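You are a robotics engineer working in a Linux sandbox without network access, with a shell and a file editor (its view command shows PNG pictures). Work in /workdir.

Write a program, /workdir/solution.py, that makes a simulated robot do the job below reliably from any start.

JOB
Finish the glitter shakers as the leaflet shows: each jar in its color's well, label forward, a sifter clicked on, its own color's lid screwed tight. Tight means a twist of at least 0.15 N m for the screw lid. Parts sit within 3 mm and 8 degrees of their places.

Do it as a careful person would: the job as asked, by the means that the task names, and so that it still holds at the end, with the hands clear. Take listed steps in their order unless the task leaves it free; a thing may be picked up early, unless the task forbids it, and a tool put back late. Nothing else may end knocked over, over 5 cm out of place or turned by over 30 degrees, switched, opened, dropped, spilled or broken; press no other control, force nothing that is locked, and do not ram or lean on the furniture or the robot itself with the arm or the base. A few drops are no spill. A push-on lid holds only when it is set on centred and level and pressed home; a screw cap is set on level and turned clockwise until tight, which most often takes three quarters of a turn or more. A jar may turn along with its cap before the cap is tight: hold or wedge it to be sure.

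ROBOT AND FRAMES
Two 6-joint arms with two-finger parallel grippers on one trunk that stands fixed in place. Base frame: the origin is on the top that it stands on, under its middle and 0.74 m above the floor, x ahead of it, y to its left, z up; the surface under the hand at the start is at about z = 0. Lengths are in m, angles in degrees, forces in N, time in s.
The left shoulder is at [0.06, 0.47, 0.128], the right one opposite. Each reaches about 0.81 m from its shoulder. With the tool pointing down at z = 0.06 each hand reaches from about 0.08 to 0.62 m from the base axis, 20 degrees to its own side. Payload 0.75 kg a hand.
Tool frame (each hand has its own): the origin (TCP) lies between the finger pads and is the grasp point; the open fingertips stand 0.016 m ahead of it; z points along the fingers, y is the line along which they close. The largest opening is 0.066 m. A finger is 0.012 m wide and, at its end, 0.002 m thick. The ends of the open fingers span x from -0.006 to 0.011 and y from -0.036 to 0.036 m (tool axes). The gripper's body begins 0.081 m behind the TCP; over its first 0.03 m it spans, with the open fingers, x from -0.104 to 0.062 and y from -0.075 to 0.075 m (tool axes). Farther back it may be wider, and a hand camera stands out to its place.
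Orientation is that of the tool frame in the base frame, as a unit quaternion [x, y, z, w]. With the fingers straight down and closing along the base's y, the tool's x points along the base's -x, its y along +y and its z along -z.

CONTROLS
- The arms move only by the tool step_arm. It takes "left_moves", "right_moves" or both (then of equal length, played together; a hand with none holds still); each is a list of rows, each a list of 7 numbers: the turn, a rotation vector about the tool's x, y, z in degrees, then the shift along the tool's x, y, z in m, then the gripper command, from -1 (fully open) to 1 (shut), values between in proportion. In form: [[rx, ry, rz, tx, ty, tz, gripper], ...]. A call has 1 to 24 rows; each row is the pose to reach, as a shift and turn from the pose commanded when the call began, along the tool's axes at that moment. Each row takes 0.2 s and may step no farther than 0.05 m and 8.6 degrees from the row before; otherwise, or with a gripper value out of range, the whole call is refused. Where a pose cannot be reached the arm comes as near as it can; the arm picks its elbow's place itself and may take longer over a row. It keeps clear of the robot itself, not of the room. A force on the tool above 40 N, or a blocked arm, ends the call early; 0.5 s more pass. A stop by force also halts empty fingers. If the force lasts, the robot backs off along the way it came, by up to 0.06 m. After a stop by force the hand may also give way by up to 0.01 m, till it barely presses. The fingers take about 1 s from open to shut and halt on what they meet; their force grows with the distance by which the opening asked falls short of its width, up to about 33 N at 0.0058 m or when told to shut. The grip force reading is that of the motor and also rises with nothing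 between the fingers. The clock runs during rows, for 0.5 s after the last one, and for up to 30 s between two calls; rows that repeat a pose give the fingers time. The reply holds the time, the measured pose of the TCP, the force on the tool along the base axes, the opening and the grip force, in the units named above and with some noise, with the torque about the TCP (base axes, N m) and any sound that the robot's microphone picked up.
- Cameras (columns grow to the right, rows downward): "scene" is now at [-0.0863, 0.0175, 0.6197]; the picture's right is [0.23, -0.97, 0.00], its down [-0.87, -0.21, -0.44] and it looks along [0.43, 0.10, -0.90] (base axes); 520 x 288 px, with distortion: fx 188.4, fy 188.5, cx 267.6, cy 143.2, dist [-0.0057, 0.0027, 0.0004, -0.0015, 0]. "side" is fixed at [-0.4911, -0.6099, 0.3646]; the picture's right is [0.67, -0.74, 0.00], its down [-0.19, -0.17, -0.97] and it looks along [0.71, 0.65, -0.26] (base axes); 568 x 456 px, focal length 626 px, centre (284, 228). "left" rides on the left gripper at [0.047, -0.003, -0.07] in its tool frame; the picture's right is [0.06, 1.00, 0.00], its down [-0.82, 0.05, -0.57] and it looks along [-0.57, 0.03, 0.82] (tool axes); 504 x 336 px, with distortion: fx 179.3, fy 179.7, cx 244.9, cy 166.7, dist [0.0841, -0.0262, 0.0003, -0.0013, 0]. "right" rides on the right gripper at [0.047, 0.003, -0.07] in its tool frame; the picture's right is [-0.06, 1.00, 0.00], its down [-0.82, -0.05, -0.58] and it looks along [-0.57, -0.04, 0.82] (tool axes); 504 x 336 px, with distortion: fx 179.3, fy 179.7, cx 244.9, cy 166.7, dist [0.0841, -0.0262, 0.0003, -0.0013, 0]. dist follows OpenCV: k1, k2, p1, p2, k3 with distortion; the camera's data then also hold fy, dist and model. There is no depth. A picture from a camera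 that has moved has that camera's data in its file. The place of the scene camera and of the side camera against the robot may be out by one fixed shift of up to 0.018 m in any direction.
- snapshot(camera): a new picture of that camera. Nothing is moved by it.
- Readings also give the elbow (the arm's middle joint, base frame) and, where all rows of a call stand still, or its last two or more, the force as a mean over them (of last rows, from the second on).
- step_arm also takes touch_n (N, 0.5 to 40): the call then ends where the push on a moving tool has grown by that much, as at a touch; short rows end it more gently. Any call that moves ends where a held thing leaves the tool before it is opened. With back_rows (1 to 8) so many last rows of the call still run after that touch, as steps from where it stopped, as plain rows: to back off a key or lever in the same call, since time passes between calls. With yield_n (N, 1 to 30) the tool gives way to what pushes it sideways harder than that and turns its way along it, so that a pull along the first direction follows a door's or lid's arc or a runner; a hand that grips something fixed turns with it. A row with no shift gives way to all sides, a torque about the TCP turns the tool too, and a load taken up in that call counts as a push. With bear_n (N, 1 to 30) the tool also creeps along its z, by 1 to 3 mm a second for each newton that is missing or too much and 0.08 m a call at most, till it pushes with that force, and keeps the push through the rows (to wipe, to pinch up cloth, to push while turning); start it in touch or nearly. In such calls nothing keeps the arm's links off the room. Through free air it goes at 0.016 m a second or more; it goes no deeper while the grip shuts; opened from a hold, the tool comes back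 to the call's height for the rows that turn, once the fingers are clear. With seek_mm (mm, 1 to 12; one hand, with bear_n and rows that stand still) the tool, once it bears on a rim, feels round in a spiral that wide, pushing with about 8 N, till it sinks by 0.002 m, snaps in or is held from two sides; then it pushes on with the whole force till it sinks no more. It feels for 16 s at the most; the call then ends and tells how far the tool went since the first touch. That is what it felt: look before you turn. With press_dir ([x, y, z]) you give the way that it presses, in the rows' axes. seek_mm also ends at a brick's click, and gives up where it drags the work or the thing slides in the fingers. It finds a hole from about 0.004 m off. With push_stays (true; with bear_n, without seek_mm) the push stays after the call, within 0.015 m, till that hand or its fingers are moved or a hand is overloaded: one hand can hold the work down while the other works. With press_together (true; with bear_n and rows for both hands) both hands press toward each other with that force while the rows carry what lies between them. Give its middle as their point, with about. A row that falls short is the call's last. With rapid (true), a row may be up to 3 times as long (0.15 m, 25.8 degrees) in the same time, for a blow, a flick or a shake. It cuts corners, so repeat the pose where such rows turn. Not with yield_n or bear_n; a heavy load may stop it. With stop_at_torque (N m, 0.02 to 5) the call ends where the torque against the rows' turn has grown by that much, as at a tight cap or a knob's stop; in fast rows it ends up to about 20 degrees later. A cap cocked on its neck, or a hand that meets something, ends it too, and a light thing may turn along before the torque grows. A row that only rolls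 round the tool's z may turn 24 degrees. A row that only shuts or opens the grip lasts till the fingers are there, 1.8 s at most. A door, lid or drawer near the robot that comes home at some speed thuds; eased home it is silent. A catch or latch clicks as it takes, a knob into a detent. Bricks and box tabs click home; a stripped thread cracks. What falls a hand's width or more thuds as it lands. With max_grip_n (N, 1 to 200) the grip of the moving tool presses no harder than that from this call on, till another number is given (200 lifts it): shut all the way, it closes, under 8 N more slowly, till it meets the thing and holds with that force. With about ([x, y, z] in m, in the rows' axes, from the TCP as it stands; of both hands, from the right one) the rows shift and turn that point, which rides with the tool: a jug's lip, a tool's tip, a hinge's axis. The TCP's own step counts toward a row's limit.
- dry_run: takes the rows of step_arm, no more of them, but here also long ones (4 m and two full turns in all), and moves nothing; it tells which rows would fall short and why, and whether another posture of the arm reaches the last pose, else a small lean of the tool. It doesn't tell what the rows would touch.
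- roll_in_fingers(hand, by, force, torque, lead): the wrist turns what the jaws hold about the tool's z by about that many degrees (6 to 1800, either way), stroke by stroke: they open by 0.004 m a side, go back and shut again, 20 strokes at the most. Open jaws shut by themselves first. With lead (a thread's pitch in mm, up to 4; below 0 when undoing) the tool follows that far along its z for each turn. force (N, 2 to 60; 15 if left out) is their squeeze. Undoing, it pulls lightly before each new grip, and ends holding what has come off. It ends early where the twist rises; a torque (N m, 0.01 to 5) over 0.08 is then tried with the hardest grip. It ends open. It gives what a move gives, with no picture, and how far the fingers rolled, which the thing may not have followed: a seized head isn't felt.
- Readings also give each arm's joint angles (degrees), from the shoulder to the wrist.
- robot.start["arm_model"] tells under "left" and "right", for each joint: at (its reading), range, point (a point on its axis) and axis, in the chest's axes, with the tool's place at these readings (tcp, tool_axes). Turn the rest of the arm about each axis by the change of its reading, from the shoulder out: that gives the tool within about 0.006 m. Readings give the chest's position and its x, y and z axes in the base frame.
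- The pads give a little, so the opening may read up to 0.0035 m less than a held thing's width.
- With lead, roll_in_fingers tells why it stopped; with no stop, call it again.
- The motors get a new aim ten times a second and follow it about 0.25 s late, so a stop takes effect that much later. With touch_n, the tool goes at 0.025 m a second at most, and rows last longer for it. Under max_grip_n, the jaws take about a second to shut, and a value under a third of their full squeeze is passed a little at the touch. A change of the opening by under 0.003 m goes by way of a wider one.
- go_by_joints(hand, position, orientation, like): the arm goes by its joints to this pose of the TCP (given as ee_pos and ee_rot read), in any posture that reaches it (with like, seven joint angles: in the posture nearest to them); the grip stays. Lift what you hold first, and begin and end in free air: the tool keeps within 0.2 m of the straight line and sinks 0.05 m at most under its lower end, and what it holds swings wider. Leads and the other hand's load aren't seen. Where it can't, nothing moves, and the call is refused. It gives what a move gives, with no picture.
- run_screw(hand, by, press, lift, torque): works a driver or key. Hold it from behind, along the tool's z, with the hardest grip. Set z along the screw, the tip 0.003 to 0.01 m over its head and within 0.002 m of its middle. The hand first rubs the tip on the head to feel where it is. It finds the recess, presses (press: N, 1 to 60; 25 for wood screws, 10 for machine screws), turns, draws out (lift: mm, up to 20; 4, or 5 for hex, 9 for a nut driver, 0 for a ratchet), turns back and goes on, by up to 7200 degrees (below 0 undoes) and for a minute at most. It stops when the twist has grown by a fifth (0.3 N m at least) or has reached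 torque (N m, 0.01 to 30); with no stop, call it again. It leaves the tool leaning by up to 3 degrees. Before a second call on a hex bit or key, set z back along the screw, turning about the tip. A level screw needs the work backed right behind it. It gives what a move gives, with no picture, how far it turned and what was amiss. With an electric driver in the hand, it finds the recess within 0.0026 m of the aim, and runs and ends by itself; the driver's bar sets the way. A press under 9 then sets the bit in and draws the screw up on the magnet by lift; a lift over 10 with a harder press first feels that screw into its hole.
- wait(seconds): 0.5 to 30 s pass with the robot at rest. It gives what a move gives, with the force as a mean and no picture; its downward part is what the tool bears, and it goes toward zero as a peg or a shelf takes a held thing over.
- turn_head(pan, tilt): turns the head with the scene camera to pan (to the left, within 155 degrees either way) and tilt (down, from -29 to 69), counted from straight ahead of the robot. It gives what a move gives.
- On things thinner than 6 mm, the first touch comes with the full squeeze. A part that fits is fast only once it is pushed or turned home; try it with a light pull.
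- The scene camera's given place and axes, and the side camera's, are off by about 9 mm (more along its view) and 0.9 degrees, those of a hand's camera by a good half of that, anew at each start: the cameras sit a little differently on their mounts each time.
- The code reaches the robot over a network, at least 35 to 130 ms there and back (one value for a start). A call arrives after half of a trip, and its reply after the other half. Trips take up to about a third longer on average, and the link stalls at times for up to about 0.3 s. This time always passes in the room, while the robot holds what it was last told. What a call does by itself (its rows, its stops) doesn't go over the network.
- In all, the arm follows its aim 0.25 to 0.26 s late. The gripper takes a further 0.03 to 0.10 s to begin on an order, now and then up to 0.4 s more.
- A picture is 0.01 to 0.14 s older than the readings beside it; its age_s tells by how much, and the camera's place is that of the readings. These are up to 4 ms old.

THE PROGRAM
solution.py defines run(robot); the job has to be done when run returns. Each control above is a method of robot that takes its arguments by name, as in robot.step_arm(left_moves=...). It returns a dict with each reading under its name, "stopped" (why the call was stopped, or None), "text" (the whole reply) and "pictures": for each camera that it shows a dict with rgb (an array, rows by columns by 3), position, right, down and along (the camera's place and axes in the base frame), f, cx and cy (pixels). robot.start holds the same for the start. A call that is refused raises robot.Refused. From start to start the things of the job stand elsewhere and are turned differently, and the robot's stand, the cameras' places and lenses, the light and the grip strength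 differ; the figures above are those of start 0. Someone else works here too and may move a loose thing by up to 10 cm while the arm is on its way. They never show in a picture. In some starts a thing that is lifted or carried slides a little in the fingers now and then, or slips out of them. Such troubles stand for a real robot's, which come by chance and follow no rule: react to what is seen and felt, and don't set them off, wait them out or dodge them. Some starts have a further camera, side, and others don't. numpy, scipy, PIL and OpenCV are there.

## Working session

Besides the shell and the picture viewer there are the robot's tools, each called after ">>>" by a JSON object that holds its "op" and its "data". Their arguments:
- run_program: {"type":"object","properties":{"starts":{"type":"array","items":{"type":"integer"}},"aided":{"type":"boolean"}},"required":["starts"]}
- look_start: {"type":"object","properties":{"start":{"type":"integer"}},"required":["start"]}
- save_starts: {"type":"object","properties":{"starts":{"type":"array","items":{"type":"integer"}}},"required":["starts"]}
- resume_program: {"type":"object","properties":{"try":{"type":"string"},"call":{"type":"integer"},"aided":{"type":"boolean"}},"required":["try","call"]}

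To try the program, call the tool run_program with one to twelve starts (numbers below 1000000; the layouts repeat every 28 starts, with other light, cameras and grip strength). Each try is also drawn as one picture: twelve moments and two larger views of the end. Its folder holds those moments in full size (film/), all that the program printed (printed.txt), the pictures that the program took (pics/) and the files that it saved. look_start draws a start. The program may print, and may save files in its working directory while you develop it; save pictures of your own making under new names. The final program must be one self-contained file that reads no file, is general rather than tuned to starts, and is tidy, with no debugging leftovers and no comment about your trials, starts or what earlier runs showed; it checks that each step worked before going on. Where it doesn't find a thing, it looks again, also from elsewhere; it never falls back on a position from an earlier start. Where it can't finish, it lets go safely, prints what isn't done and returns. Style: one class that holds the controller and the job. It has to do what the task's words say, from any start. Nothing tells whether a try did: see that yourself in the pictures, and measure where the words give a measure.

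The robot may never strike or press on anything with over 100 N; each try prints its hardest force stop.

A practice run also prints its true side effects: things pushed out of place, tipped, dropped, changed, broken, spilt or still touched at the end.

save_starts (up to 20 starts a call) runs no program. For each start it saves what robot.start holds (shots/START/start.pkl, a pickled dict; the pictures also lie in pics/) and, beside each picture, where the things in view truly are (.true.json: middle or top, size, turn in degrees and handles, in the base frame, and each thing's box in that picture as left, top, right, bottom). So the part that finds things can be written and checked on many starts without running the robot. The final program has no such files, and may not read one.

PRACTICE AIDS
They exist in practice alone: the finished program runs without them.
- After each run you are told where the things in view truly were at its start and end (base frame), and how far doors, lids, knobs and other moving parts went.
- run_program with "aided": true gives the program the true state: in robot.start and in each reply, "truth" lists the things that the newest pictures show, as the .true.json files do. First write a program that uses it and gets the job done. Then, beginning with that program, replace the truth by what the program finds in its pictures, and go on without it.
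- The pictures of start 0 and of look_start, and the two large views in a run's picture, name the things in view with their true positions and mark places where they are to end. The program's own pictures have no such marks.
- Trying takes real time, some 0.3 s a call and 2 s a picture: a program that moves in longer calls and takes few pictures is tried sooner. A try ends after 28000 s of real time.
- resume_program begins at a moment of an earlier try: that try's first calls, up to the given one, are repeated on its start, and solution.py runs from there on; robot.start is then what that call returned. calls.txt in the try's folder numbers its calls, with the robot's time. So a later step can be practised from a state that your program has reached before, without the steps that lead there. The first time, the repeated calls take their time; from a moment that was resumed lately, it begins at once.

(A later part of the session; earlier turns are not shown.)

```bash
cd /workdir && cat parts/p5_survey.py parts/p6_plan.py
```

```text
    # -- Finding the things --------------------------------------------------------------------

    def survey(self):
        """Look the table over, calibrate the robot on the furniture, and find the parts."""
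        for hand in HANDS:
            self.glide(hand, *station(hand, *PARKED, 0.25))
        views = [self.find_furniture()]
        for hand in HANDS:
            sweep = self.sweep(hand, 0.22)
            self.calibrate(hand, sweep)
            views += sweep
        self.aim_views(views)
        self.face_caddy(views)
        self.set_place(self.of_kind("leaflet")[0], *find_leaflet(views[0]))
        self.sight_all(views, self.things, 0.008)
        self.heaps = find_heaps(views[0], self.screens(views[0]) + [footprint(tray) for tray in self.of_kind("tray")])
        self.find_parts(views, TABLE, [UPRIGHT])

    def overview(self, pan=0, tilt=62):
        self.use(None)
        self.call("turn_head", pan=pan, tilt=tilt)
        return self.picture("scene")

    def sweep(self, hand, height):
        poses = [station(hand, *stop, height) for stop in SWEEP]
        return [self.view_from(hand, pose) for pose in poses if self.clearance(hand, *pose, OPEN) > 0.01]

    def view_from(self, hand, pose):
        self.travel(hand, *pose)
        return self.picture(hand)

    def find_furniture(self):
        """Find the caddy, the trays and the leaflet with the head's camera; gives the view that shows them."""
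        for pan, tilt in ((0, 62), (15, 55), (-15, 55), (0, 48)):
            view, self.things = self.overview(pan, tilt), []
            for kind, half in (("caddy", CADDY[:2]), ("tray", TRAYS[0]), ("tray", TRAYS[1])):
                place, yaw, merit = find_level(view, Record(kind=kind, half=half), np.arange(-180, 0, 3) * DEG,
                                               TABLE.mean(0), (TABLE[1] - TABLE[0]) / 2, map(footprint, self.things))
                if merit > 0.4:
                    self.add_thing(kind, place, yaw, half=half)
            if len(self.things) == 3:
                break
        if not self.of_kind("caddy"):
            raise Trouble("the caddy is nowhere to be seen")
        self.caddy = self.of_kind("caddy")[0]
        self.sight_all([view], self.things)
        self.add_thing("leaflet", *find_leaflet(view))
        return view

    def best_views(self, views, things):
        pairs = [(view, thing) for view in views for thing in things]
        return sorted(pairs, key=lambda pair: -self.visible_outline(*pair)[1] * sharpness(pair[0], pair[1].place))

    def fit_afar(self, view, thing, reach, turns):
        """As fit, for the caddy or a tray that may lie far from where it is expected."""
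        found = Record(**vars(thing))
        found.place, found.yaw, _ = find_level(view, thing, thing.yaw + turns * DEG, thing.place[:2], reach)
        edges, share = self.visible_outline(view, found, [thing, *self.of_kind(*KINDS)])
        if share < 0.3:
            return None
        fit = fit_outline(view, edges, found.place, axes_of(found), [0.01] * 3 + [3 * DEG] * 3, (8, 6, 4, 3, 2, 1.5, 1.5))
        return fit if fit.share > 0.7 else None

    def calibrate(self, hand, views):
        """Find an arm's errors from how the furniture and its own fingers lie in its views."""
        found = 0
        for view, thing in self.best_views(views, self.of_kind("caddy", "tray"))[:10]:
            self.aim_views([view])
            fit = self.fit_afar(view, thing, 0.03 if found else 0.07, np.arange(-12, 13, 2))
            if fit:
                self.keep_sighting(view, thing.mark, fit)
                self.adjust(4)
                found += 1
        self.aim_views(views)
        self.sight_fingers(hand, views)
        self.adjust()

    def side_tint(self, view, thing, axes, middle, half_width, half_height):
        """How much a view counts for a patch that faces along -y of these axes, and the patch's tint."""
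        x, z = np.meshgrid(np.linspace(-half_width, half_width, 11), np.linspace(-half_height, half_height, 7))
        points = thing.place + (middle + np.stack([x, 0 * x, z], -1).reshape(-1, 3)) @ axes.T
        ray, pixels = points.mean(0) - view.place, project(view, points)
        facing = ray @ axes[:, 1] / norm(ray)
        seen = in_picture(view, pixels) & (facing > 0.17)
        if seen.mean() > 0.7:
            seen &= ~hidden(view.place, points, self.screens(view, [thing]))
        if seen.mean() < 0.7:
            return 0, np.zeros(2)
        size = norm(ray) / view.focal[0] / np.sqrt(facing)
        return np.clip((0.0042 - size) / 0.0015, 0, 1), np.median(tint(sample(view.smooth, pixels[seen])), 0)

    def face_caddy(self, views):
        """Turn the caddy's frame so that its -y side is the one with stickers, which are bluer than wood."""
        evidence = 0
        for view in views:
            for sign, axes in ((1, axes_of(self.caddy)), (-1, turn(2, self.caddy.yaw + np.pi))):
                for index in (1, 2, 3):
                    middle = well_offset(index) + [0, -CADDY[1], CADDY[2] / 2]
                    weight, colour = self.side_tint(view, self.caddy, axes, middle, 0.012, 0.006)
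                    evidence += sign * weight * (0.25 - (colour - view.cast) @ [1, -1])
        if evidence < -0.3:
            self.set_place(self.caddy, self.caddy.place, self.caddy.yaw + np.pi)

    def print_contrast(self, view, jar, axes):
        """How much darker than the gaps between them the lines of a label are on a jar's -y side."""
        x, z = np.broadcast_arrays(np.linspace(-0.009, 0.009, 19), np.add.outer(PRINT_HEIGHTS, np.arange(-5, 6) / 2000)[..., None])
        points = jar.place + np.stack([x, 0 * x - JAR_HALF, z], -1) @ axes.T
        level = np.log(sample(view.smooth, project(view, points)).mean((2, 3)) + 12)
        darker = (level[:-2:2] + level[2::2]) / 2 - level[1::2]
        return np.minimum(darker[0], darker[1] + darker[2]).max()

    def read_label(self, view, jar):
        """Add what a view says on which side of a jar bears the label. On white, only print proves it."""
        way = np.array(LABEL_TINT[jar.colour])
        for side in range(4):
            axes = turn(2, jar.yaw + side * np.pi / 2)
            upper, label = self.side_tint(view, jar, axes, [0, -JAR_HALF, 0.05], 0.011, 0.007)
            lower, plain = self.side_tint(view, jar, axes, [0, -JAR_HALF, 0.0175], 0.011, 0.0065)
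            evidence = np.clip((label - plain) @ way / (way @ way) - 0.45, -0.45, 0.45)
            if jar.colour == "white":
                evidence = min(evidence, 20 * max(self.print_contrast(view, jar, axes) - 0.015, 0))
            jar.label[side] += min(upper, lower) * evidence

    def label_turn(self, jar):
        """How far round from a jar's -y side its label is, or None while that is in doubt."""
        second, best = np.sort(jar.label)[-2:]
        return jar.label.argmax() * np.pi / 2 if best - second > 0.35 and best > -0.2 else None

    def examine(self, views, part, but=()):
        """Move a part to where it fits the views best nearby, and note how well it fits and is seen."""
        weights = [sharpness(view, middle_of(part)) for view in views]
        views = [(view, weight) for view, weight in zip(views, weights) if weight > 0.3 * np.sort(weights)[-4:].mean()]
        coarse = np.arange(-10, 11, 10) if part.tip == ON_SIDE else np.arange(-45, 45, 9) if part.kind == "jar" else [0]
        for step, turns in ((0.002, coarse), (0.0007, [-4, 0, 4] if len(coarse) > 1 else [0])):
            shifts, fits = step * level_grid([-2, -2], [3, 3], 1).reshape(-1, 3), []
            for yaw in part.yaw + np.array(turns) * DEG:
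                trial = resting(part.kind, part.tip, self.floor_under(middle_of(part)), yaw)
                total, weights = np.zeros(len(shifts)), 0
                for view, weight in views:
                    edges, share = self.visible_outline(view, trial, but)
                    if share > 0.35:
                        total += weight * share * agreement(view, edges, trial.place + shifts, axes_of(trial), 0)
                        weights += weight * share
                fits.append((total.max() / (weights + 0.15), weights, trial.place + shifts[total.argmax()], yaw))
            merit, part.seen, part.place, part.yaw = max(fits, key=lambda fit: fit[0])
        part.merit = merit / LEAST_MERIT[part.kind]
        return part

    def colour_costs(self, views, part):
        """How far a part's tint is from that of each colour."""
        middle = part.place + UP * HEIGHT[part.kind] if part.tip == UPRIGHT else middle_of(part)
        points = middle + level_grid([-0.009] * 2, [0.01] * 2, 0.003).reshape(-1, 3)
        total, weights = np.zeros(2), 1e-6
        for view in views:
            pixels = project(view, points)
            if in_picture(view, pixels).all() and not hidden(view.place, points, self.screens(view, [part])).any():
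                colours = sample(view.smooth, pixels)
                weight = sharpness(view, middle) * (0.1 if np.median(colours.max(1)) > 250 else 1)
                total, weights = total + weight * (np.median(tint(colours), 0) - view.cast), weights + weight
        return norm(total / weights - [TINT[colour] for colour in COLOURS]) ** 2

    def room_for(self, part):
        solids = self.obstacles(self.of_kind("tray"))
        return distance_to(solids, middle_of(part)) > (0.003 if part.tip == ON_SIDE else 0.012)

    def find_parts(self, views, region, tips):
        """Add the missing parts that these views show in a region of the table."""
        grid, screens = level_grid(*region, 0.002), self.obstacles(self.of_kind("tray"))
        missing = {kind: 4 - len(self.of_kind(kind)) for kind in KINDS}
        trials = [resting(kind, tip, spot, yaw) for kind in KINDS for tip in tips if missing[kind]
                  for spot, yaw in likely_places(views, grid, kind, tip, screens, 2 * missing[kind] + 3)]
        trials = [self.examine(views, trial) for trial in trials if self.room_for(trial)]
        found = []
        for trial in sorted(trials, key=lambda trial: -trial.merit):
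            if trial.merit > 1 and len(self.of_kind(trial.kind)) < 4 and self.room_for(trial):
                found.append(self.add_thing(trial.kind, trial.place, trial.yaw, trial.tip))
        self.sight_all(views, found)
        for kind in ("jar", "lid"):
            parts = [part for part in found if part.kind == kind]
            free = [k for k, colour in enumerate(COLOURS) if all(part.colour != colour for part in self.of_kind(kind))]
            costs = np.array([self.colour_costs(views, part)[free] for part in parts]).reshape(len(parts), len(free))
            for row, column in zip(*linear_sum_assignment(costs)):
                parts[row].colour = COLOURS[free[column]]
        for jar in self.of_kind("jar"):
            if jar.tip == UPRIGHT and any(jar is part for part in found):
                for view in views:
                    self.read_label(view, jar)

    # -- Planning ------------------------------------------------------------------------------

    def within_reach(self, hand, places, axes):
        joints = self.joints_for(hand, places, axes)
        return ((joints > JOINT_LOW) & (joints < JOINT_HIGH)).all(-1)

    def clearance(self, hand, places, axes, gap, but=(), load=None):
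        """The room left round the hand, its forearm and a load (kind, hold) at each pose; -1 if out of reach."""
        balls = hand_balls(gap)
        if load:
            carried, (place, frame) = part_balls(load[0]), load[1]
            balls = np.vstack([balls, np.c_[carried[:, :3] @ frame.T + place, carried[:, 3]]])
        points = places[..., None, :] + balls[:, :3] @ transposed(axes)
        room = (distance_to(near(self.obstacles(but), points, 0.07), points) - balls[:, 3]).min(-1)
        bulk = balls[:, 2] < -0.04
        room = np.minimum(room, (points[..., bulk, 2] - balls[bulk, 3]).min(-1))
        joints = self.true_arm(hand, self.joints_for(hand, places, axes))[2]
        forearm = np.stack([joints[..., 2, :] * share + joints[..., 4, :] * (1 - share) for share in (0.2, 0.4, 0.6)], -2)
        room = np.minimum(room, distance_to(robot_solids()[:2], forearm).min(-1) - 0.04)
        return np.where(self.within_reach(hand, places, axes), np.minimum(room, 0.025), -1)

    def column(self, hand, places, axes, rises, gap, but, load=None):
        """The least room on the way straight up from each of these poses."""
        ways = places[..., None, :] + np.array(rises)[:, None] * UP
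        return self.clearance(hand, ways, np.repeat(axes[..., None, :, :], len(rises), -3), gap, but, load).min(-1)

    def comfort(self, hand, places, axes):
        """A small bonus for poses with the wrist near its middle and the arm neither folded nor stretched."""
        joints = self.joints_for(hand, places, axes)
        radius = norm((places - SHOULDER[hand])[..., :2])
        return (-0.001 * ((joints[..., [3, 5]] / np.pi) ** 2) @ [8, 1]
                - 0.02 * np.maximum(np.abs(radius - 0.36) - 0.14, 0))

    def raised(self, hand, place, axes, height, radius=1.0):
        """That pose, at least that high, and drawn in to a radius round the shoulder and into reach."""
        out = (place - SHOULDER[hand]) * [1, 1, 0]
        radii = np.maximum(min(norm(out), radius), 0.2 if height > place[2] + 0.08 else 0) - np.arange(70) * 0.004
        places = SHOULDER[hand] * [1, 1, 0] + out / norm(out) * radii[:, None] + UP * max(place[2], height)
        return places[np.argmax(self.within_reach(hand, places, axes))], axes

    def find_way(self, hand, start, goal):
        """Of a few ways over the things, the lowest that leaves room; by how much it falls short; its least room."""
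        arm, best = self.arms[hand], None
        for radius in (1.0, 0.42, 0.3):
            for height in (0, 0.07, 0.1, 0.13, 0.16, 0.2, 0.24, 0.3):
                stops = [start, self.raised(hand, *start, height), self.raised(hand, *start, height, radius),
                         self.raised(hand, *goal, height, radius), self.raised(hand, *goal, height), goal]
                legs = [route(a, b, SHOULDER[hand], 0.012) for a, b in zip(stops, stops[1:])]
                places, axes = (np.vstack([start[k][None]] + [leg[k] for leg in legs]) for k in (0, 1))
                room = self.clearance(hand, places, axes, self.gap(hand), load=arm.load and (arm.load.kind, arm.hold))
                if arm.load:
                    middles = places + apply(axes, arm.hold[0] + arm.hold[1][:, 2] * HEIGHT[arm.load.kind] / 2)
                    room = np.minimum(room, middles[:, 2] - max(HEIGHT[arm.load.kind], WIDTH[arm.load.kind]) / 2 + 0.01)
                swept = np.cumsum(np.r_[0, norm(np.diff(places[:, :2], axis=0)) + 0.05 * norm(np.diff(axes[..., 0], axis=0))])
                needed = np.minimum(room[0] + 0.25 * swept, room[-1] + 0.25 * (swept[-1] - swept))
                lack = (np.minimum(needed - 0.002, 0.022) - room).max()
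                if best is None or lack < best[1]:
                    best = stops, lack, room.min()
                if lack <= 0:
                    return best
        return best

    def travel(self, hand, place, axes):
        """Take the tool to a pose by a way that keeps it and its load clear of everything."""
        self.use(hand)
        stops, lack, room = self.find_way(hand, self.pose(hand), (place, axes))
        if lack > 0.003 and room < 0.004:
            raise Trouble(f"the {hand} hand finds no clear way")
        places, frames = [], []
        for a, b in zip(stops, stops[1:]):
            if norm(a[0] - b[0]) + norm(a[1] - b[1]).max() > 1e-4:
                leg = route(a, b, SHOULDER[hand], 0.035)
                places += [*leg[0], b[0]]
                frames += [*leg[1], b[1]]
        if places:
            self.drive(hand, np.array(places[:-1]), np.array(frames[:-1]))

    def use(self, hand):
        """Make a hand, or none, the working one; the other swings out to its own side."""
        if self.working not in (None, hand):
            self.travel(self.working, *station(self.working, *PARKED, 0.25))
        self.working = hand

    def grip_pose(self, grip, part):
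        return tool_for(grip.hold, part.place, upright(part.yaw + grip.turn, part.tip))

    def grip_room(self, hand, part, places, axes, gap):
        """The room that the fingers have on their way down to a part and while they shut."""
        return np.minimum(self.column(hand, places, axes, [0, 0.01, 0.025, HOVER[part.kind]], gap, [part]),
                          self.clearance(hand, places, axes, WIDTH[part.kind], [part]))

    def grips(self, hand, part, pitches):
        """The ways in which a hand can take a part, best first. Pitches count from the part's own axis."""
        count = 1 if part.tip == ON_SIDE else 4 if part.kind == "jar" else 24
        turns, found = np.arange(count) * 2 * np.pi / count, []
        for pitch, facing, height in product(pitches, (0, np.pi) if count == 1 else (0,), GRIP_HEIGHTS[part.kind]):
            level = height + 0.005 * abs(np.sin(pitch * DEG))
            hold = hold_for(part.kind, downward(facing, pitch * DEG), level if abs(pitch) < 90 else HEIGHT[part.kind] - level)
            places, axes = tool_for(hold, part.place, upright(part.yaw + turns, part.tip))
            if not self.within_reach(hand, places, axes).any():
                continue
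            merit = self.comfort(hand, places, axes) - 0.0001 * abs(pitch) - 1.2 * (height - GRIP_HEIGHTS[part.kind][0])
            for closing, spoilt in part.spoilt:
                merit -= 0.008 * (axes[:, :, 1] @ closing) ** 8 * (1 if spoilt == height else 0.3)
            for spare in (0.018, 0.008):
                room = self.grip_room(hand, part, places, axes, WIDTH[part.kind] + spare)
                found += [Record(hand=hand, hold=hold, height=height, turn=turns[k], gap=WIDTH[part.kind] + spare,
                                 merit=merit[k] + min(room[k], 0.008) + 0.3 * spare) for k in np.flatnonzero(room > 0.0005)]
        return sorted(found, key=lambda grip: -grip.merit)

    def fitting(self, hand, part, hold, index, yaws):
        """The best of these yaws for a part so held to be put home at that well, and its merit (below 0 if none)."""
        places, axes = tool_for(hold, self.seat_of(part.kind, index), upright(yaws))
        stack = [part] + [thing for thing in self.things if thing.seat == index]
        room = self.column(hand, places, axes, [0, 0.02, 0.05], WIDTH[part.kind] + 0.009, stack)
        peeks = self.within_reach(hand, places + apply(axes, PEEK[part.kind]), axes)
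        merit = np.where(room > 0.001, 0.01 + 0.005 * peeks + np.minimum(room, 0.012) + self.comfort(hand, places, axes), -1)
        return yaws[merit.argmax()], merit.max()

    def home_yaws(self, part, turn=0.0):
        """The yaws at which a part, its frame turned by that much, may be put home."""
        if part.kind != "jar":
            return np.arange(24) * np.pi / 12
        return np.array([self.caddy.yaw - (self.label_turn(part) or 0) + turn])

    def direct_grip(self, part, index):
        """The best grip with which one hand can both take a part and put it home, if there is one."""
        best = None
        for hand in HANDS:
            for grip in self.grips(hand, part, [0])[:8 if part.kind == "jar" else 1]:
                merit = self.fitting(hand, part, grip.hold, index, self.home_yaws(part, grip.turn))[1]
                grip.merit += merit
                if merit > 0 and (best is None or grip.merit > best.merit):
                    best = grip
        return best

    def stopover(self, hand, part, hold, index):
        """The part as it could be stood on a free spot: a quarter turn more upright, or in reach of its well."""
        tip = max(part.tip - 1, UPRIGHT)
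        plain = hold_for(part.kind, downward(0), GRIP_HEIGHTS[part.kind][0])
        yaws = self.caddy.yaw + np.arange(24) * np.pi / 12
        takers = [taker for taker in HANDS if self.fitting(taker, part, plain, index, yaws[::6])[1] > 0]
        spots = level_grid([0.06, -0.45], [0.5, 0.45], 0.015).reshape(-1, 3)
        free = distance_to(self.obstacles([part]) + [footprint(tray) for tray in self.of_kind("tray")], spots + UP * 0.005)
        strain = {name: np.maximum(np.abs(norm((spots - SHOULDER[name])[:, :2]) - 0.37) - 0.12, 0) for name in HANDS}
        merit = np.minimum(free, 0.07) - 0.05 * norm(spots - part.place) - 0.5 * strain[hand]
        if part.tip == UPRIGHT and takers:
            merit -= 0.5 * np.min([strain[taker] for taker in takers], axis=0)
        for spot in spots[np.argsort(-np.where(free > 0.035, merit, -9))[:60]]:
            frames = upright(yaws, tip)
            feet = spot + UP * (WIDTH if tip == ON_SIDE else HEIGHT)[part.kind] / 2 - frames[..., 2] * HEIGHT[part.kind] / 2
            places, axes = tool_for(hold, feet, frames)
            room = self.column(hand, places, axes, [0, 0.02, 0.05], WIDTH[part.kind] + 0.012, [part], (part.kind, hold))
            best = np.argmax(np.minimum(room, 0.015) + self.comfort(hand, places, axes))
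            stood = Record(**{**vars(part), "place": feet[best], "yaw": yaws[best], "tip": tip, "spoilt": []})
            if room[best] > 0.003 and (part.tip != UPRIGHT or self.onward_grip(part, stood, index)):
                return stood
        return None

    def onward_grip(self, part, stood, index):
        """A direct grip for a part once it stands elsewhere."""
        things, self.things = self.things, [stood if thing is part else thing for thing in self.things]
        grip, self.things = self.direct_grip(stood, index), things
        return grip

    def stopover_grip(self, part, index):
        """The best grip with which a part can be taken to a stopover, if there is one."""
        grips = [grip for hand in HANDS for grip in self.grips(hand, part, PITCHES[part.tip])[:4]]
        grips.sort(key=lambda grip: -grip.merit)
        return next((grip for grip in grips if self.stopover(grip.hand, part, grip.hold, index)), None)
```

```bash
cd /workdir && cat parts/p7_look.py parts/p8_steps.py parts/p9_job.py
```

```text
    # -- Looking closely, and looking again ----------------------------------------------------

    def locate(self, view, thing, reach):
        """Fix anew where a thing is, from a close view; False if that doesn't show it within reach."""
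        fit = self.fit(view, thing, reach)
        if not fit or fit.merit < 0.58:
            return False
        doubt = 0.0015 + norm((fit.place - thing.place)[:2])
        self.keep_sighting(view, thing.mark, fit)
        self.adjust()
        self.loosen(thing, doubt)
        self.keep_sighting(view, thing.mark, fit)
        self.adjust()
        self.aim_views([view])
        return True

    def miss(self, thing):
        """A thing isn't where it should be. A part that keeps missing from its seat is searched for elsewhere."""
        thing.missed += 1
        if thing.seat is not None and thing.missed > 2:
            self.forget(thing)
        raise Trouble(f"the {thing.kind} isn't where it was", thing.place)

    def see_load(self, view):
        """Measure how the carried part lies in the fingers, along which it may have slid."""
        arm, (place, axes) = self.arms[view.name], view.tool
        local = Record(**{**vars(view), "place": (view.place - place) @ axes, "axes": axes.T @ view.axes})
        foot, frame = arm.hold
        edges = outline(Record(kind=arm.load.kind, tip=ON_SIDE), (local.place - foot) @ frame)
        slides = np.array([[x, 0, z] for x in np.arange(-3, 4) for z in np.arange(-4, 13)]) / 1000
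        merit = agreement(local, edges, foot + slides, frame, 1.0) - norm(slides * [30, 0, 8])
        foot = foot + slides[merit.argmax()]
        edges = edges[in_picture(local, drawn(local, edges, foot, frame)[1])]
        if len(edges) > 14:
            fit = fit_outline(local, edges, foot, frame, [0.001, 0.0003, 0.003, 1e-4, 1e-4, 1e-4])
            if fit.share > 0.5:
                arm.hold = fit.place, frame

    def look_for_label(self, jar):
        """Look at a jar's sides until it is clear which one bears the label."""
        jar.inspected = True
        yaws = jar.yaw + np.pi / 2 + np.tile(np.arange(12) * np.pi / 6, 2)
        places = jar.place + UP * 0.135 - heading(yaws) * np.repeat([0.1, 0.05], 12)[:, None]
        poses = [(hand, place, axes) for hand in HANDS for place, axes in zip(places, downward(yaws))
                 if self.clearance(hand, place, axes, self.gap(hand)) > 0.015]
        outward = heading(jar.yaw + np.arange(-1, 3) * np.pi / 2)
        patches = jar.place + outward * JAR_HALF + UP * np.array([0.0175, 0.05])[:, None, None]

        def gain(pose):
            eye = self.camera_on(*pose)[0]
            facing = ((eye - patches[1]) * outward).sum(1) / norm(eye - patches[1])
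            seen = ~hidden(eye, patches, self.obstacles([jar, *self.of_kind("tray")])).any(0)
            doubtful = jar.label > jar.label.max() - 0.36
            return np.clip(facing - 0.2, 0, 0.2) @ (seen & doubtful) - 0.05 * norm(pose[1] - self.pose(pose[0])[0])

        for _ in range(4):
            poses.sort(key=gain)
            if self.label_turn(jar) is not None or not poses or gain(poses[-1]) < 0:
                break
            hand, *pose = poses.pop()
            view = self.view_from(hand, pose)
            if not self.locate(view, jar, 0.012):
                self.miss(jar)
            self.read_label(view, jar)

    def look_round(self, spot):
        """Look at the table round a spot from several sides and bring the model up to date."""
        hand = min(HANDS, key=lambda hand: (not self.arms[hand].load, norm(spot - SHOULDER[hand])))
        arm, out = self.arms[hand], spot - SHOULDER[hand]
        inward, radius = -SIDE[hand] * bearing(out) / DEG, norm(out[:2])
        poses = [station(hand, inward + aside, np.clip(radius + farther, 0.2, 0.44), wrist, 0.19)
                 for aside, farther, wrist in ((0, 0.05, 160), (-8, 0, 90), (0, -0.05, 0), (8, 0, -90))]
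        views = [self.view_from(hand, pose) for pose in poses
                 if self.clearance(hand, *pose, OPEN, load=arm.load and (arm.load.kind, arm.hold)) > 0.01]
        self.take_stock(views, np.clip(spot[:2] + np.array([[-0.2], [0.2]]), *TABLE))

    def search(self):
        """Look the whole table over again, from another height each time."""
        self.searches += 1
        views = [self.overview()]
        for hand in HANDS:
            views += self.sweep(hand, (0.22, 0.18, 0.15)[self.searches % 3])
        self.take_stock(views, TABLE)

    def take_stock(self, views, region):
        """Check the model against new views: what has moved is found again, what has gone is forgotten."""
        if not views:
            return
        for thing in self.of_kind("caddy", "tray"):
            self.check_furniture([view for view, _ in self.best_views(views, [thing])[:2]], thing)
        for part in self.loose_parts():
            trial = self.examine(views, Record(**vars(part)), [part])
            if trial.seen > 0.5 and trial.merit < 0.9:
                self.forget(part)
            elif trial.merit > 1:
                self.set_place(part, trial.place, part.yaw + wrap(trial.yaw - part.yaw, np.pi / 2), part.tip, 0.005)
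        self.sight_all(views, self.loose_parts())
        self.find_parts(views, region, [UPRIGHT, ON_SIDE])

    def check_furniture(self, views, thing):
        """Find the caddy or a tray again; what sits in the caddy goes with it."""
        views = [view for view in views if self.visible_outline(view, thing)[1] > 0.15]
        if not any(self.locate(view, thing, 0.01) for view in views):
            for fit in filter(None, (self.fit_afar(view, thing, 0.12, np.arange(-40, 41, 2)) for view in views)):
                self.set_place(thing, fit.place * [1, 1, 0], bearing(fit.axes[:, 0]), doubt=0.005)
        if thing is self.caddy:
            for part in [part for kind in KINDS for part in self.of_kind(kind) if part.seat is not None]:
                self.set_place(part, self.seat_of(part.kind, part.seat), self.home_yaws(part)[0], doubt=0.002)

    # -- Handling the parts --------------------------------------------------------------------

    def lower(self, hand, place, axes, heights):
        """Bring the tool down to these heights over a pose until it is held up; gives its height then."""
        for height in heights:
            self.reach(hand, place + UP * height, axes, free=False)
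            left = self.pose(hand)[0][2] - place[2]
            if left > height + 0.004:
                break
        return left

    def shut_on(self, hand, kind):
        """Shut the fingers; True if they then hold something of that kind's width."""
        self.relax(hand)
        self.set_gap(hand, 0)
        return -0.003 < self.gap(hand) - GRIPPED[kind] < 0.0015

    def approach(self, part, grip):
        """Bring the open fingers round a part; False if a close look shows that this grip no longer suits."""
        hand, hover = grip.hand, HOVER[part.kind]
        self.set_gap(hand, grip.gap)
        place, axes = self.grip_pose(grip, part)
        view = self.view_from(hand, (place + UP * hover, axes))
        if not self.locate(view, part, 0.016):
            part.spoilt.append((axes[:, 1], grip.height))
            self.miss(part)
        for thing in self.of_kind("tray") + self.loose_parts():
            if thing is not part and distance_to(solids_of(thing), middle_of(part)) < 0.04:
                self.locate(view, thing, 0.005)
        place, axes = self.grip_pose(grip, part)
        if self.grip_room(hand, part, place, axes, grip.gap) < 0:
            return False
        self.settle(hand, place + UP * hover * 0.8, axes, within=0.001)
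        part.spoilt.append((axes[:, 1], grip.height))
        if self.lower(hand, place, axes, [hover * 0.35, 0.001]) > 0.0045:
            raise Trouble(f"the fingers met something on their way down to the {part.kind}", part.place)
        self.settle(hand, place, axes, within=0.0005)
        return True

    def take(self, part, grip):
        """Pick a part up."""
        hand, arm = grip.hand, self.arms[grip.hand]
        if not self.approach(part, grip):
            return
        here, frame = self.pose(hand)
        if not self.shut_on(hand, part.kind):
            self.set_gap(hand, grip.gap)
            raise Trouble(f"the fingers didn't get a good hold of the {part.kind}", part.place)
        arm.load, arm.hold, arm.pressed = part, ((part.place - here) @ frame * [1, 0, 1], grip.hold[1]), False
        part.label, part.spoilt = np.roll(part.label, -round(grip.turn / (np.pi / 2))), []
        self.rise(hand, 0.015)

    def release(self, hand, place, yaw, tip=UPRIGHT, seat=None):
        arm, part = self.arms[hand], self.arms[hand].load
        self.relax(hand)
        arm.load, part.seat, part.inspected, part.missed = None, seat, False, 0
        self.set_place(part, place, yaw, tip, 0.003)
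        self.set_gap(hand, WIDTH[part.kind] + 0.009)

    def stand(self, hand, stood):
        """Set the carried part down as planned."""
        arm = self.arms[hand]
        self.see_load(self.view_from(hand, tool_for(arm.hold, stood.place + UP * 0.025, axes_of(stood))))
        if self.lower(hand, *tool_for(arm.hold, stood.place, axes_of(stood)), [0.01, -0.002]) > 0.005:
            raise Trouble(f"something is in the way of the {stood.kind}", stood.place)
        self.release(hand, stood.place, stood.yaw, stood.tip)
        self.rise(hand, HOVER[stood.kind])

    def line_up(self, hand, index, yaw):
        """Bring the carried part just over its well, jar or sifter, by sight; gives the tool's pose where they meet."""
        arm, part = self.arms[hand], self.arms[hand].load
        under = self.caddy if part.kind == "jar" else self.seated(KINDS[KINDS.index(part.kind) - 1], index)
        place, axes = tool_for(arm.hold, self.seat_of(part.kind, index), upright(yaw))
        view = self.view_from(hand, self.raised(hand, place + axes @ PEEK[part.kind], axes, 0))
        self.see_load(view)
        if not self.locate(view, under, 0.005):
            self.check_furniture([view], self.caddy)
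            if not self.locate(view, under, 0.012):
                self.miss(under)
        if part.kind == "jar":
            place, axes = tool_for(arm.hold, self.seat_of("jar", index) + UP * WELL_DEPTH, upright(self.home_yaws(part)[0]))
        else:
            place, axes = tool_for(arm.hold, under.place + UP * HEIGHT[under.kind], upright(yaw))
        place += axes @ RETRIES[self.placings[part.kind, index] % len(RETRIES)]
        self.placings[part.kind, index] += 1
        self.travel(hand, place + UP * 0.017, axes)
        self.settle(hand, place + UP * 0.006, axes, arm.hold[0])
        arm.pressed = True
        return place, axes

    def insert(self, hand, index, yaw):
        """Lower the carried jar to the floor of its well."""
        jar = self.arms[hand].load
        place, axes = self.line_up(hand, index, yaw)
        if self.lower(hand, place, axes, [-0.007, -0.02, -0.002 - WELL_DEPTH]) > 0.005 - WELL_DEPTH:
            raise Trouble(f"the {jar.colour} jar didn't go into its well", self.caddy.place)
        self.release(hand, self.seat_of("jar", index), self.home_yaws(jar)[0], seat=index)
        jar.home = True
        self.rise(hand, HOVER["jar"])

    def click_on(self, hand, index, yaw):
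        """Press the carried sifter onto a jar until it snaps, and a little more."""
        sifter = self.arms[hand].load
        place, axes = self.line_up(hand, index, yaw)
        self.sounds = ""
        for depth in np.arange(0.003, 0.025, 0.003):
            snapped = "snap" in self.sounds
            left = self.lower(hand, place, axes, [-depth])
            if snapped or left + depth > 0.012:
                break
        if "snap" not in self.sounds:
            raise Trouble(f"the sifter didn't click onto the {COLOURS[index]} jar", self.caddy.place)
        self.release(hand, self.seat_of("sifter", index), yaw, seat=index)
        sifter.home = True
        self.rise(hand, HOVER["sifter"])

    def set_on(self, hand, index, yaw):
        """Set the carried lid over the sifter onto its jar's thread."""
        place, axes = self.line_up(hand, index, yaw)
        if self.lower(hand, place, axes, [-0.005, -0.011, -0.017]) > -0.009:
            raise Trouble(f"the {COLOURS[index]} lid didn't go onto its jar", self.caddy.place)
        self.release(hand, self.load_pose(hand)[0], yaw, seat=index)

    def roll(self, hand, angle, pace, sink=0.0, **stop):
        """Roll the wrist alone, in steps of about that pace, while the tool sinks by that much."""
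        arm = self.arms[hand]
        share = np.linspace(0, 1, int(abs(angle) / pace) + 2)[1:]
        rows = np.outer(share, [0, 0, angle / DEG, 0, 0, sink, 0]) + np.eye(7)[6] * arm.grip
        place, axes = forward(arm.aim)[:2]
        aim = inverse(place + axes[:, 2] * sink, axes @ turn(2, angle))
        arm.way[5] = np.sign(angle)
        return self.command(hand, aim, "step_arm", **{hand + "_moves": rows.tolist()}, **stop)

    def wrist_range(self, hand, lid):
        """How far the wrist can roll back and on from where it is, with the fingers round a lid."""
        place, axes = self.pose(hand)
        now = self.read_joints(hand)[5]
        stack = [thing for thing in self.things if thing.seat == lid.seat]
        ends = []
        for end in (JOINT_LOW[5] + 3 * DEG, JOINT_HIGH[5] - 3 * DEG):
            angles = np.linspace(0, end - now, 30)
            room = self.clearance(hand, np.tile(place, (30, 1)), axes @ turn(2, angles), WIDTH["lid"] + 0.009, stack)
            ends.append(angles[max(np.argmax(np.r_[room < min(0.005, room[0]), True]) - 1, 0)])
        return ends

    def stroke(self, hand, lid, sense):
        """Grip a lid afresh and turn it on (1) or off (-1) as far as the wrist goes; True if it resists twice running."""
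        back, on = self.wrist_range(hand, lid)
        self.roll(hand, back if sense > 0 else on, 23 * DEG)
        self.settle(hand, lid.place + UP * (TIP + GRIP_HEIGHTS["lid"][0]), downward(yaw_of(self.pose(hand)[1])))
        if not self.shut_on(hand, "lid"):
            raise Trouble(f"the fingers didn't get a good hold of the {lid.colour} lid", lid.place)
        height, left, stops = self.pose(hand)[0][2], on - back, 0
        while left > 20 * DEG and stops < 2:
            if stops or left == on - back:
                place, axes = self.pose(hand)
                self.reach(hand, place - UP * 0.003, axes, free=False)
            start, angle = self.read_joints(hand)[5], sense * left / np.ceil(left / (92 * DEG))
            stopped = self.roll(hand, angle, 4 * DEG, LEAD * angle, stop_at_torque=TIGHT * (1 if sense > 0 else 1.5))["stopped"]
            turned = abs(self.read_joints(hand)[5] - start)
            left, lid.turned = left - max(turned, 5 * DEG), lid.turned + sense * turned
            stops = 0 if not stopped else stops + 1 if turned < 15 * DEG else 1
        self.relax(hand)
        self.set_place(lid, lid.place + UP * (self.pose(hand)[0][2] - height), lid.yaw, doubt=0.002)
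        self.set_gap(hand, WIDTH["lid"] + 0.009)
        return stops == 2

    def screw(self, hand, lid):
        """Screw a lid tight while the square well holds its jar. One that resists too soon is cocked and starts anew."""
        for _ in range(8):
            if self.stroke(hand, lid, 1):
                if lid.turned > LEAST_TURN:
                    lid.home = True
                    return self.rise(hand, HOVER["lid"])
                self.stroke(hand, lid, -1)
                lid.turned = 0.0
        raise Trouble(f"the {lid.colour} lid doesn't get tight", lid.place)

    def return_to(self, lid):
        """Go on with a lid that sits on its jar but isn't tight."""
        self.tries["lid", lid.seat] += 4
        grips = [grip for hand in HANDS for grip in self.grips(hand, lid, [0])]
        grip = max(grips, key=lambda grip: grip.merit, default=None)
        if grip and self.approach(lid, grip):
            self.set_gap(grip.hand, WIDTH["lid"] + 0.009)
            self.screw(grip.hand, lid)

    # -- The job -------------------------------------------------------------------------------

    def is_home(self, kind, index):
        return any(part.seat == index and part.home for part in self.of_kind(kind))

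    def is_due(self, kind, index):
        return not self.is_home(kind, index) and all(self.is_home(earlier, index) for earlier in KINDS[:KINDS.index(kind)])

    def open_tasks(self):
        """The first kind of part that is still to be put home somewhere, and at which wells."""
        for kind in KINDS:
            wells = [index for index in range(4) if self.is_due(kind, index) and self.tries[kind, index] < 20]
            if wells:
                return kind, wells
        return None

    def fetch(self, kind, wells):
        """Get a part for one of these wells into a hand; the least troublesome goes first."""
        for lid in filter(None, (self.seated(kind, index) for index in wells)):
            return self.return_to(lid)
        choices = [(part, index) for index in wells for part in self.loose_parts()
                   if part.kind == kind and part.colour in (None, COLOURS[index])]
        if not choices:
            self.tries.update({(kind, index): 7 for index in wells})
            return self.search()
        fewest = min(len(part.spoilt) + self.tries[kind, index] // 6 for part, index in choices)
        choices = [(part, index) for part, index in choices if len(part.spoilt) + self.tries[kind, index] // 6 == fewest]
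        for part, _ in choices:
            if kind == "jar" and part.tip == UPRIGHT and self.label_turn(part) is None and not part.inspected:
                return self.look_for_label(part)
        direct = [(self.direct_grip(part, index), part, index) for part, index in choices if self.is_ready(part)]
        best = max((choice for choice in direct if choice[0]), default=None,
                   key=lambda choice: choice[0].merit + 0.01 * (choice[0].hand == self.working))
        others = ((self.stopover_grip(part, index), part, index) for part, index in choices)
        grip, part, self.errand = best or next((choice for choice in others if choice[0]), (None, *choices[0]))
        self.tries[kind, self.errand] += 1 if grip else 6
        if not grip:
            raise Trouble(f"no hand can get at the {kind}", part.place)
        self.take(part, grip)

    def is_ready(self, part):
        return part.tip == UPRIGHT and (part.kind != "jar" or self.label_turn(part) is not None)

    def deliver(self, hand, index):
        """Put the carried part home if the hand can; else, or after a vain attempt, set it down for a better grip."""
        arm, part = self.arms[hand], self.arms[hand].load
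        self.tries[part.kind, index] += 1
        yaw, merit = self.fitting(hand, part, arm.hold, index, self.home_yaws(part))
        level = arm.hold[1][2, 2] < -np.cos(8 * DEG)
        if (merit < 0 or arm.pressed or not (level and self.is_ready(part) and self.is_due(part.kind, index))
                or self.tries[part.kind, index] % 7 == 0):
            self.put_down(hand, index)
        elif part.kind == "jar":
            self.insert(hand, index, yaw)
        elif part.kind == "sifter":
            self.click_on(hand, index, yaw)
        else:
            self.set_on(hand, index, yaw)
            self.screw(hand, part)

    def put_down(self, hand, index):
        arm = self.arms[hand]
        stood = self.stopover(hand, arm.load, arm.hold, index)
        if not stood:
            raise Trouble(f"there is no room to set the {arm.load.kind} down", self.caddy.place)
        self.stand(hand, stood)

    def recover(self, trouble):
        """Get the working hand clear of what it was at, and see how things stand now."""
        hand = self.working
        if hand is None:
            return
        arm, spot = self.arms[hand], self.pose(hand)[0] if trouble.spot is None else trouble.spot
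        self.call("wait", seconds=1)
        if arm.load and self.gap(hand) < GRIPPED[arm.load.kind] / 2:
            self.forget(arm.load)
            arm.load = None
        if not arm.load:
            self.relax(hand)
            self.set_gap(hand, max(self.gap(hand), 0.052))
        self.rise(hand, np.clip(0.13 - self.pose(hand)[0][2], 0.02, 0.06))
        if not arm.load:
            self.set_gap(hand, OPEN)
        self.look_round(spot)

    def work(self):
        self.survey()
        trouble = None
        for _ in range(120):
            try:
                if trouble:
                    trouble, last = None, trouble
                    self.recover(last)
                if self.working and self.arms[self.working].load:
                    self.deliver(self.working, self.errand)
                elif self.open_tasks():
                    self.fetch(*self.open_tasks())
                else:
                    break
            except Trouble as new:
                print(f"Trying again, as {new}.")
                trouble = new

    def finish(self):
        """Leave the hands empty and clear of the work, and tell what isn't done."""
        try:
            if self.working and self.arms[self.working].load:
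                self.put_down(self.working, self.errand)
            self.use(None)
        except Trouble as trouble:
            print(f"A hand isn't clear, as {trouble}.")
        undone = [f"the {COLOURS[index]} jar's {kind}" if kind != "jar" else f"the {COLOURS[index]} jar"
                  for kind in KINDS for index in range(4) if not self.is_home(kind, index)]
        print("Not in place: " + ", ".join(undone) + "." if undone else "All four shakers are finished.")


def run(robot):
    job = ShakerJob(robot)
    try:
        job.work()
    except Trouble as trouble:
        print(f"Giving up, as {trouble}.")
    job.finish()
```

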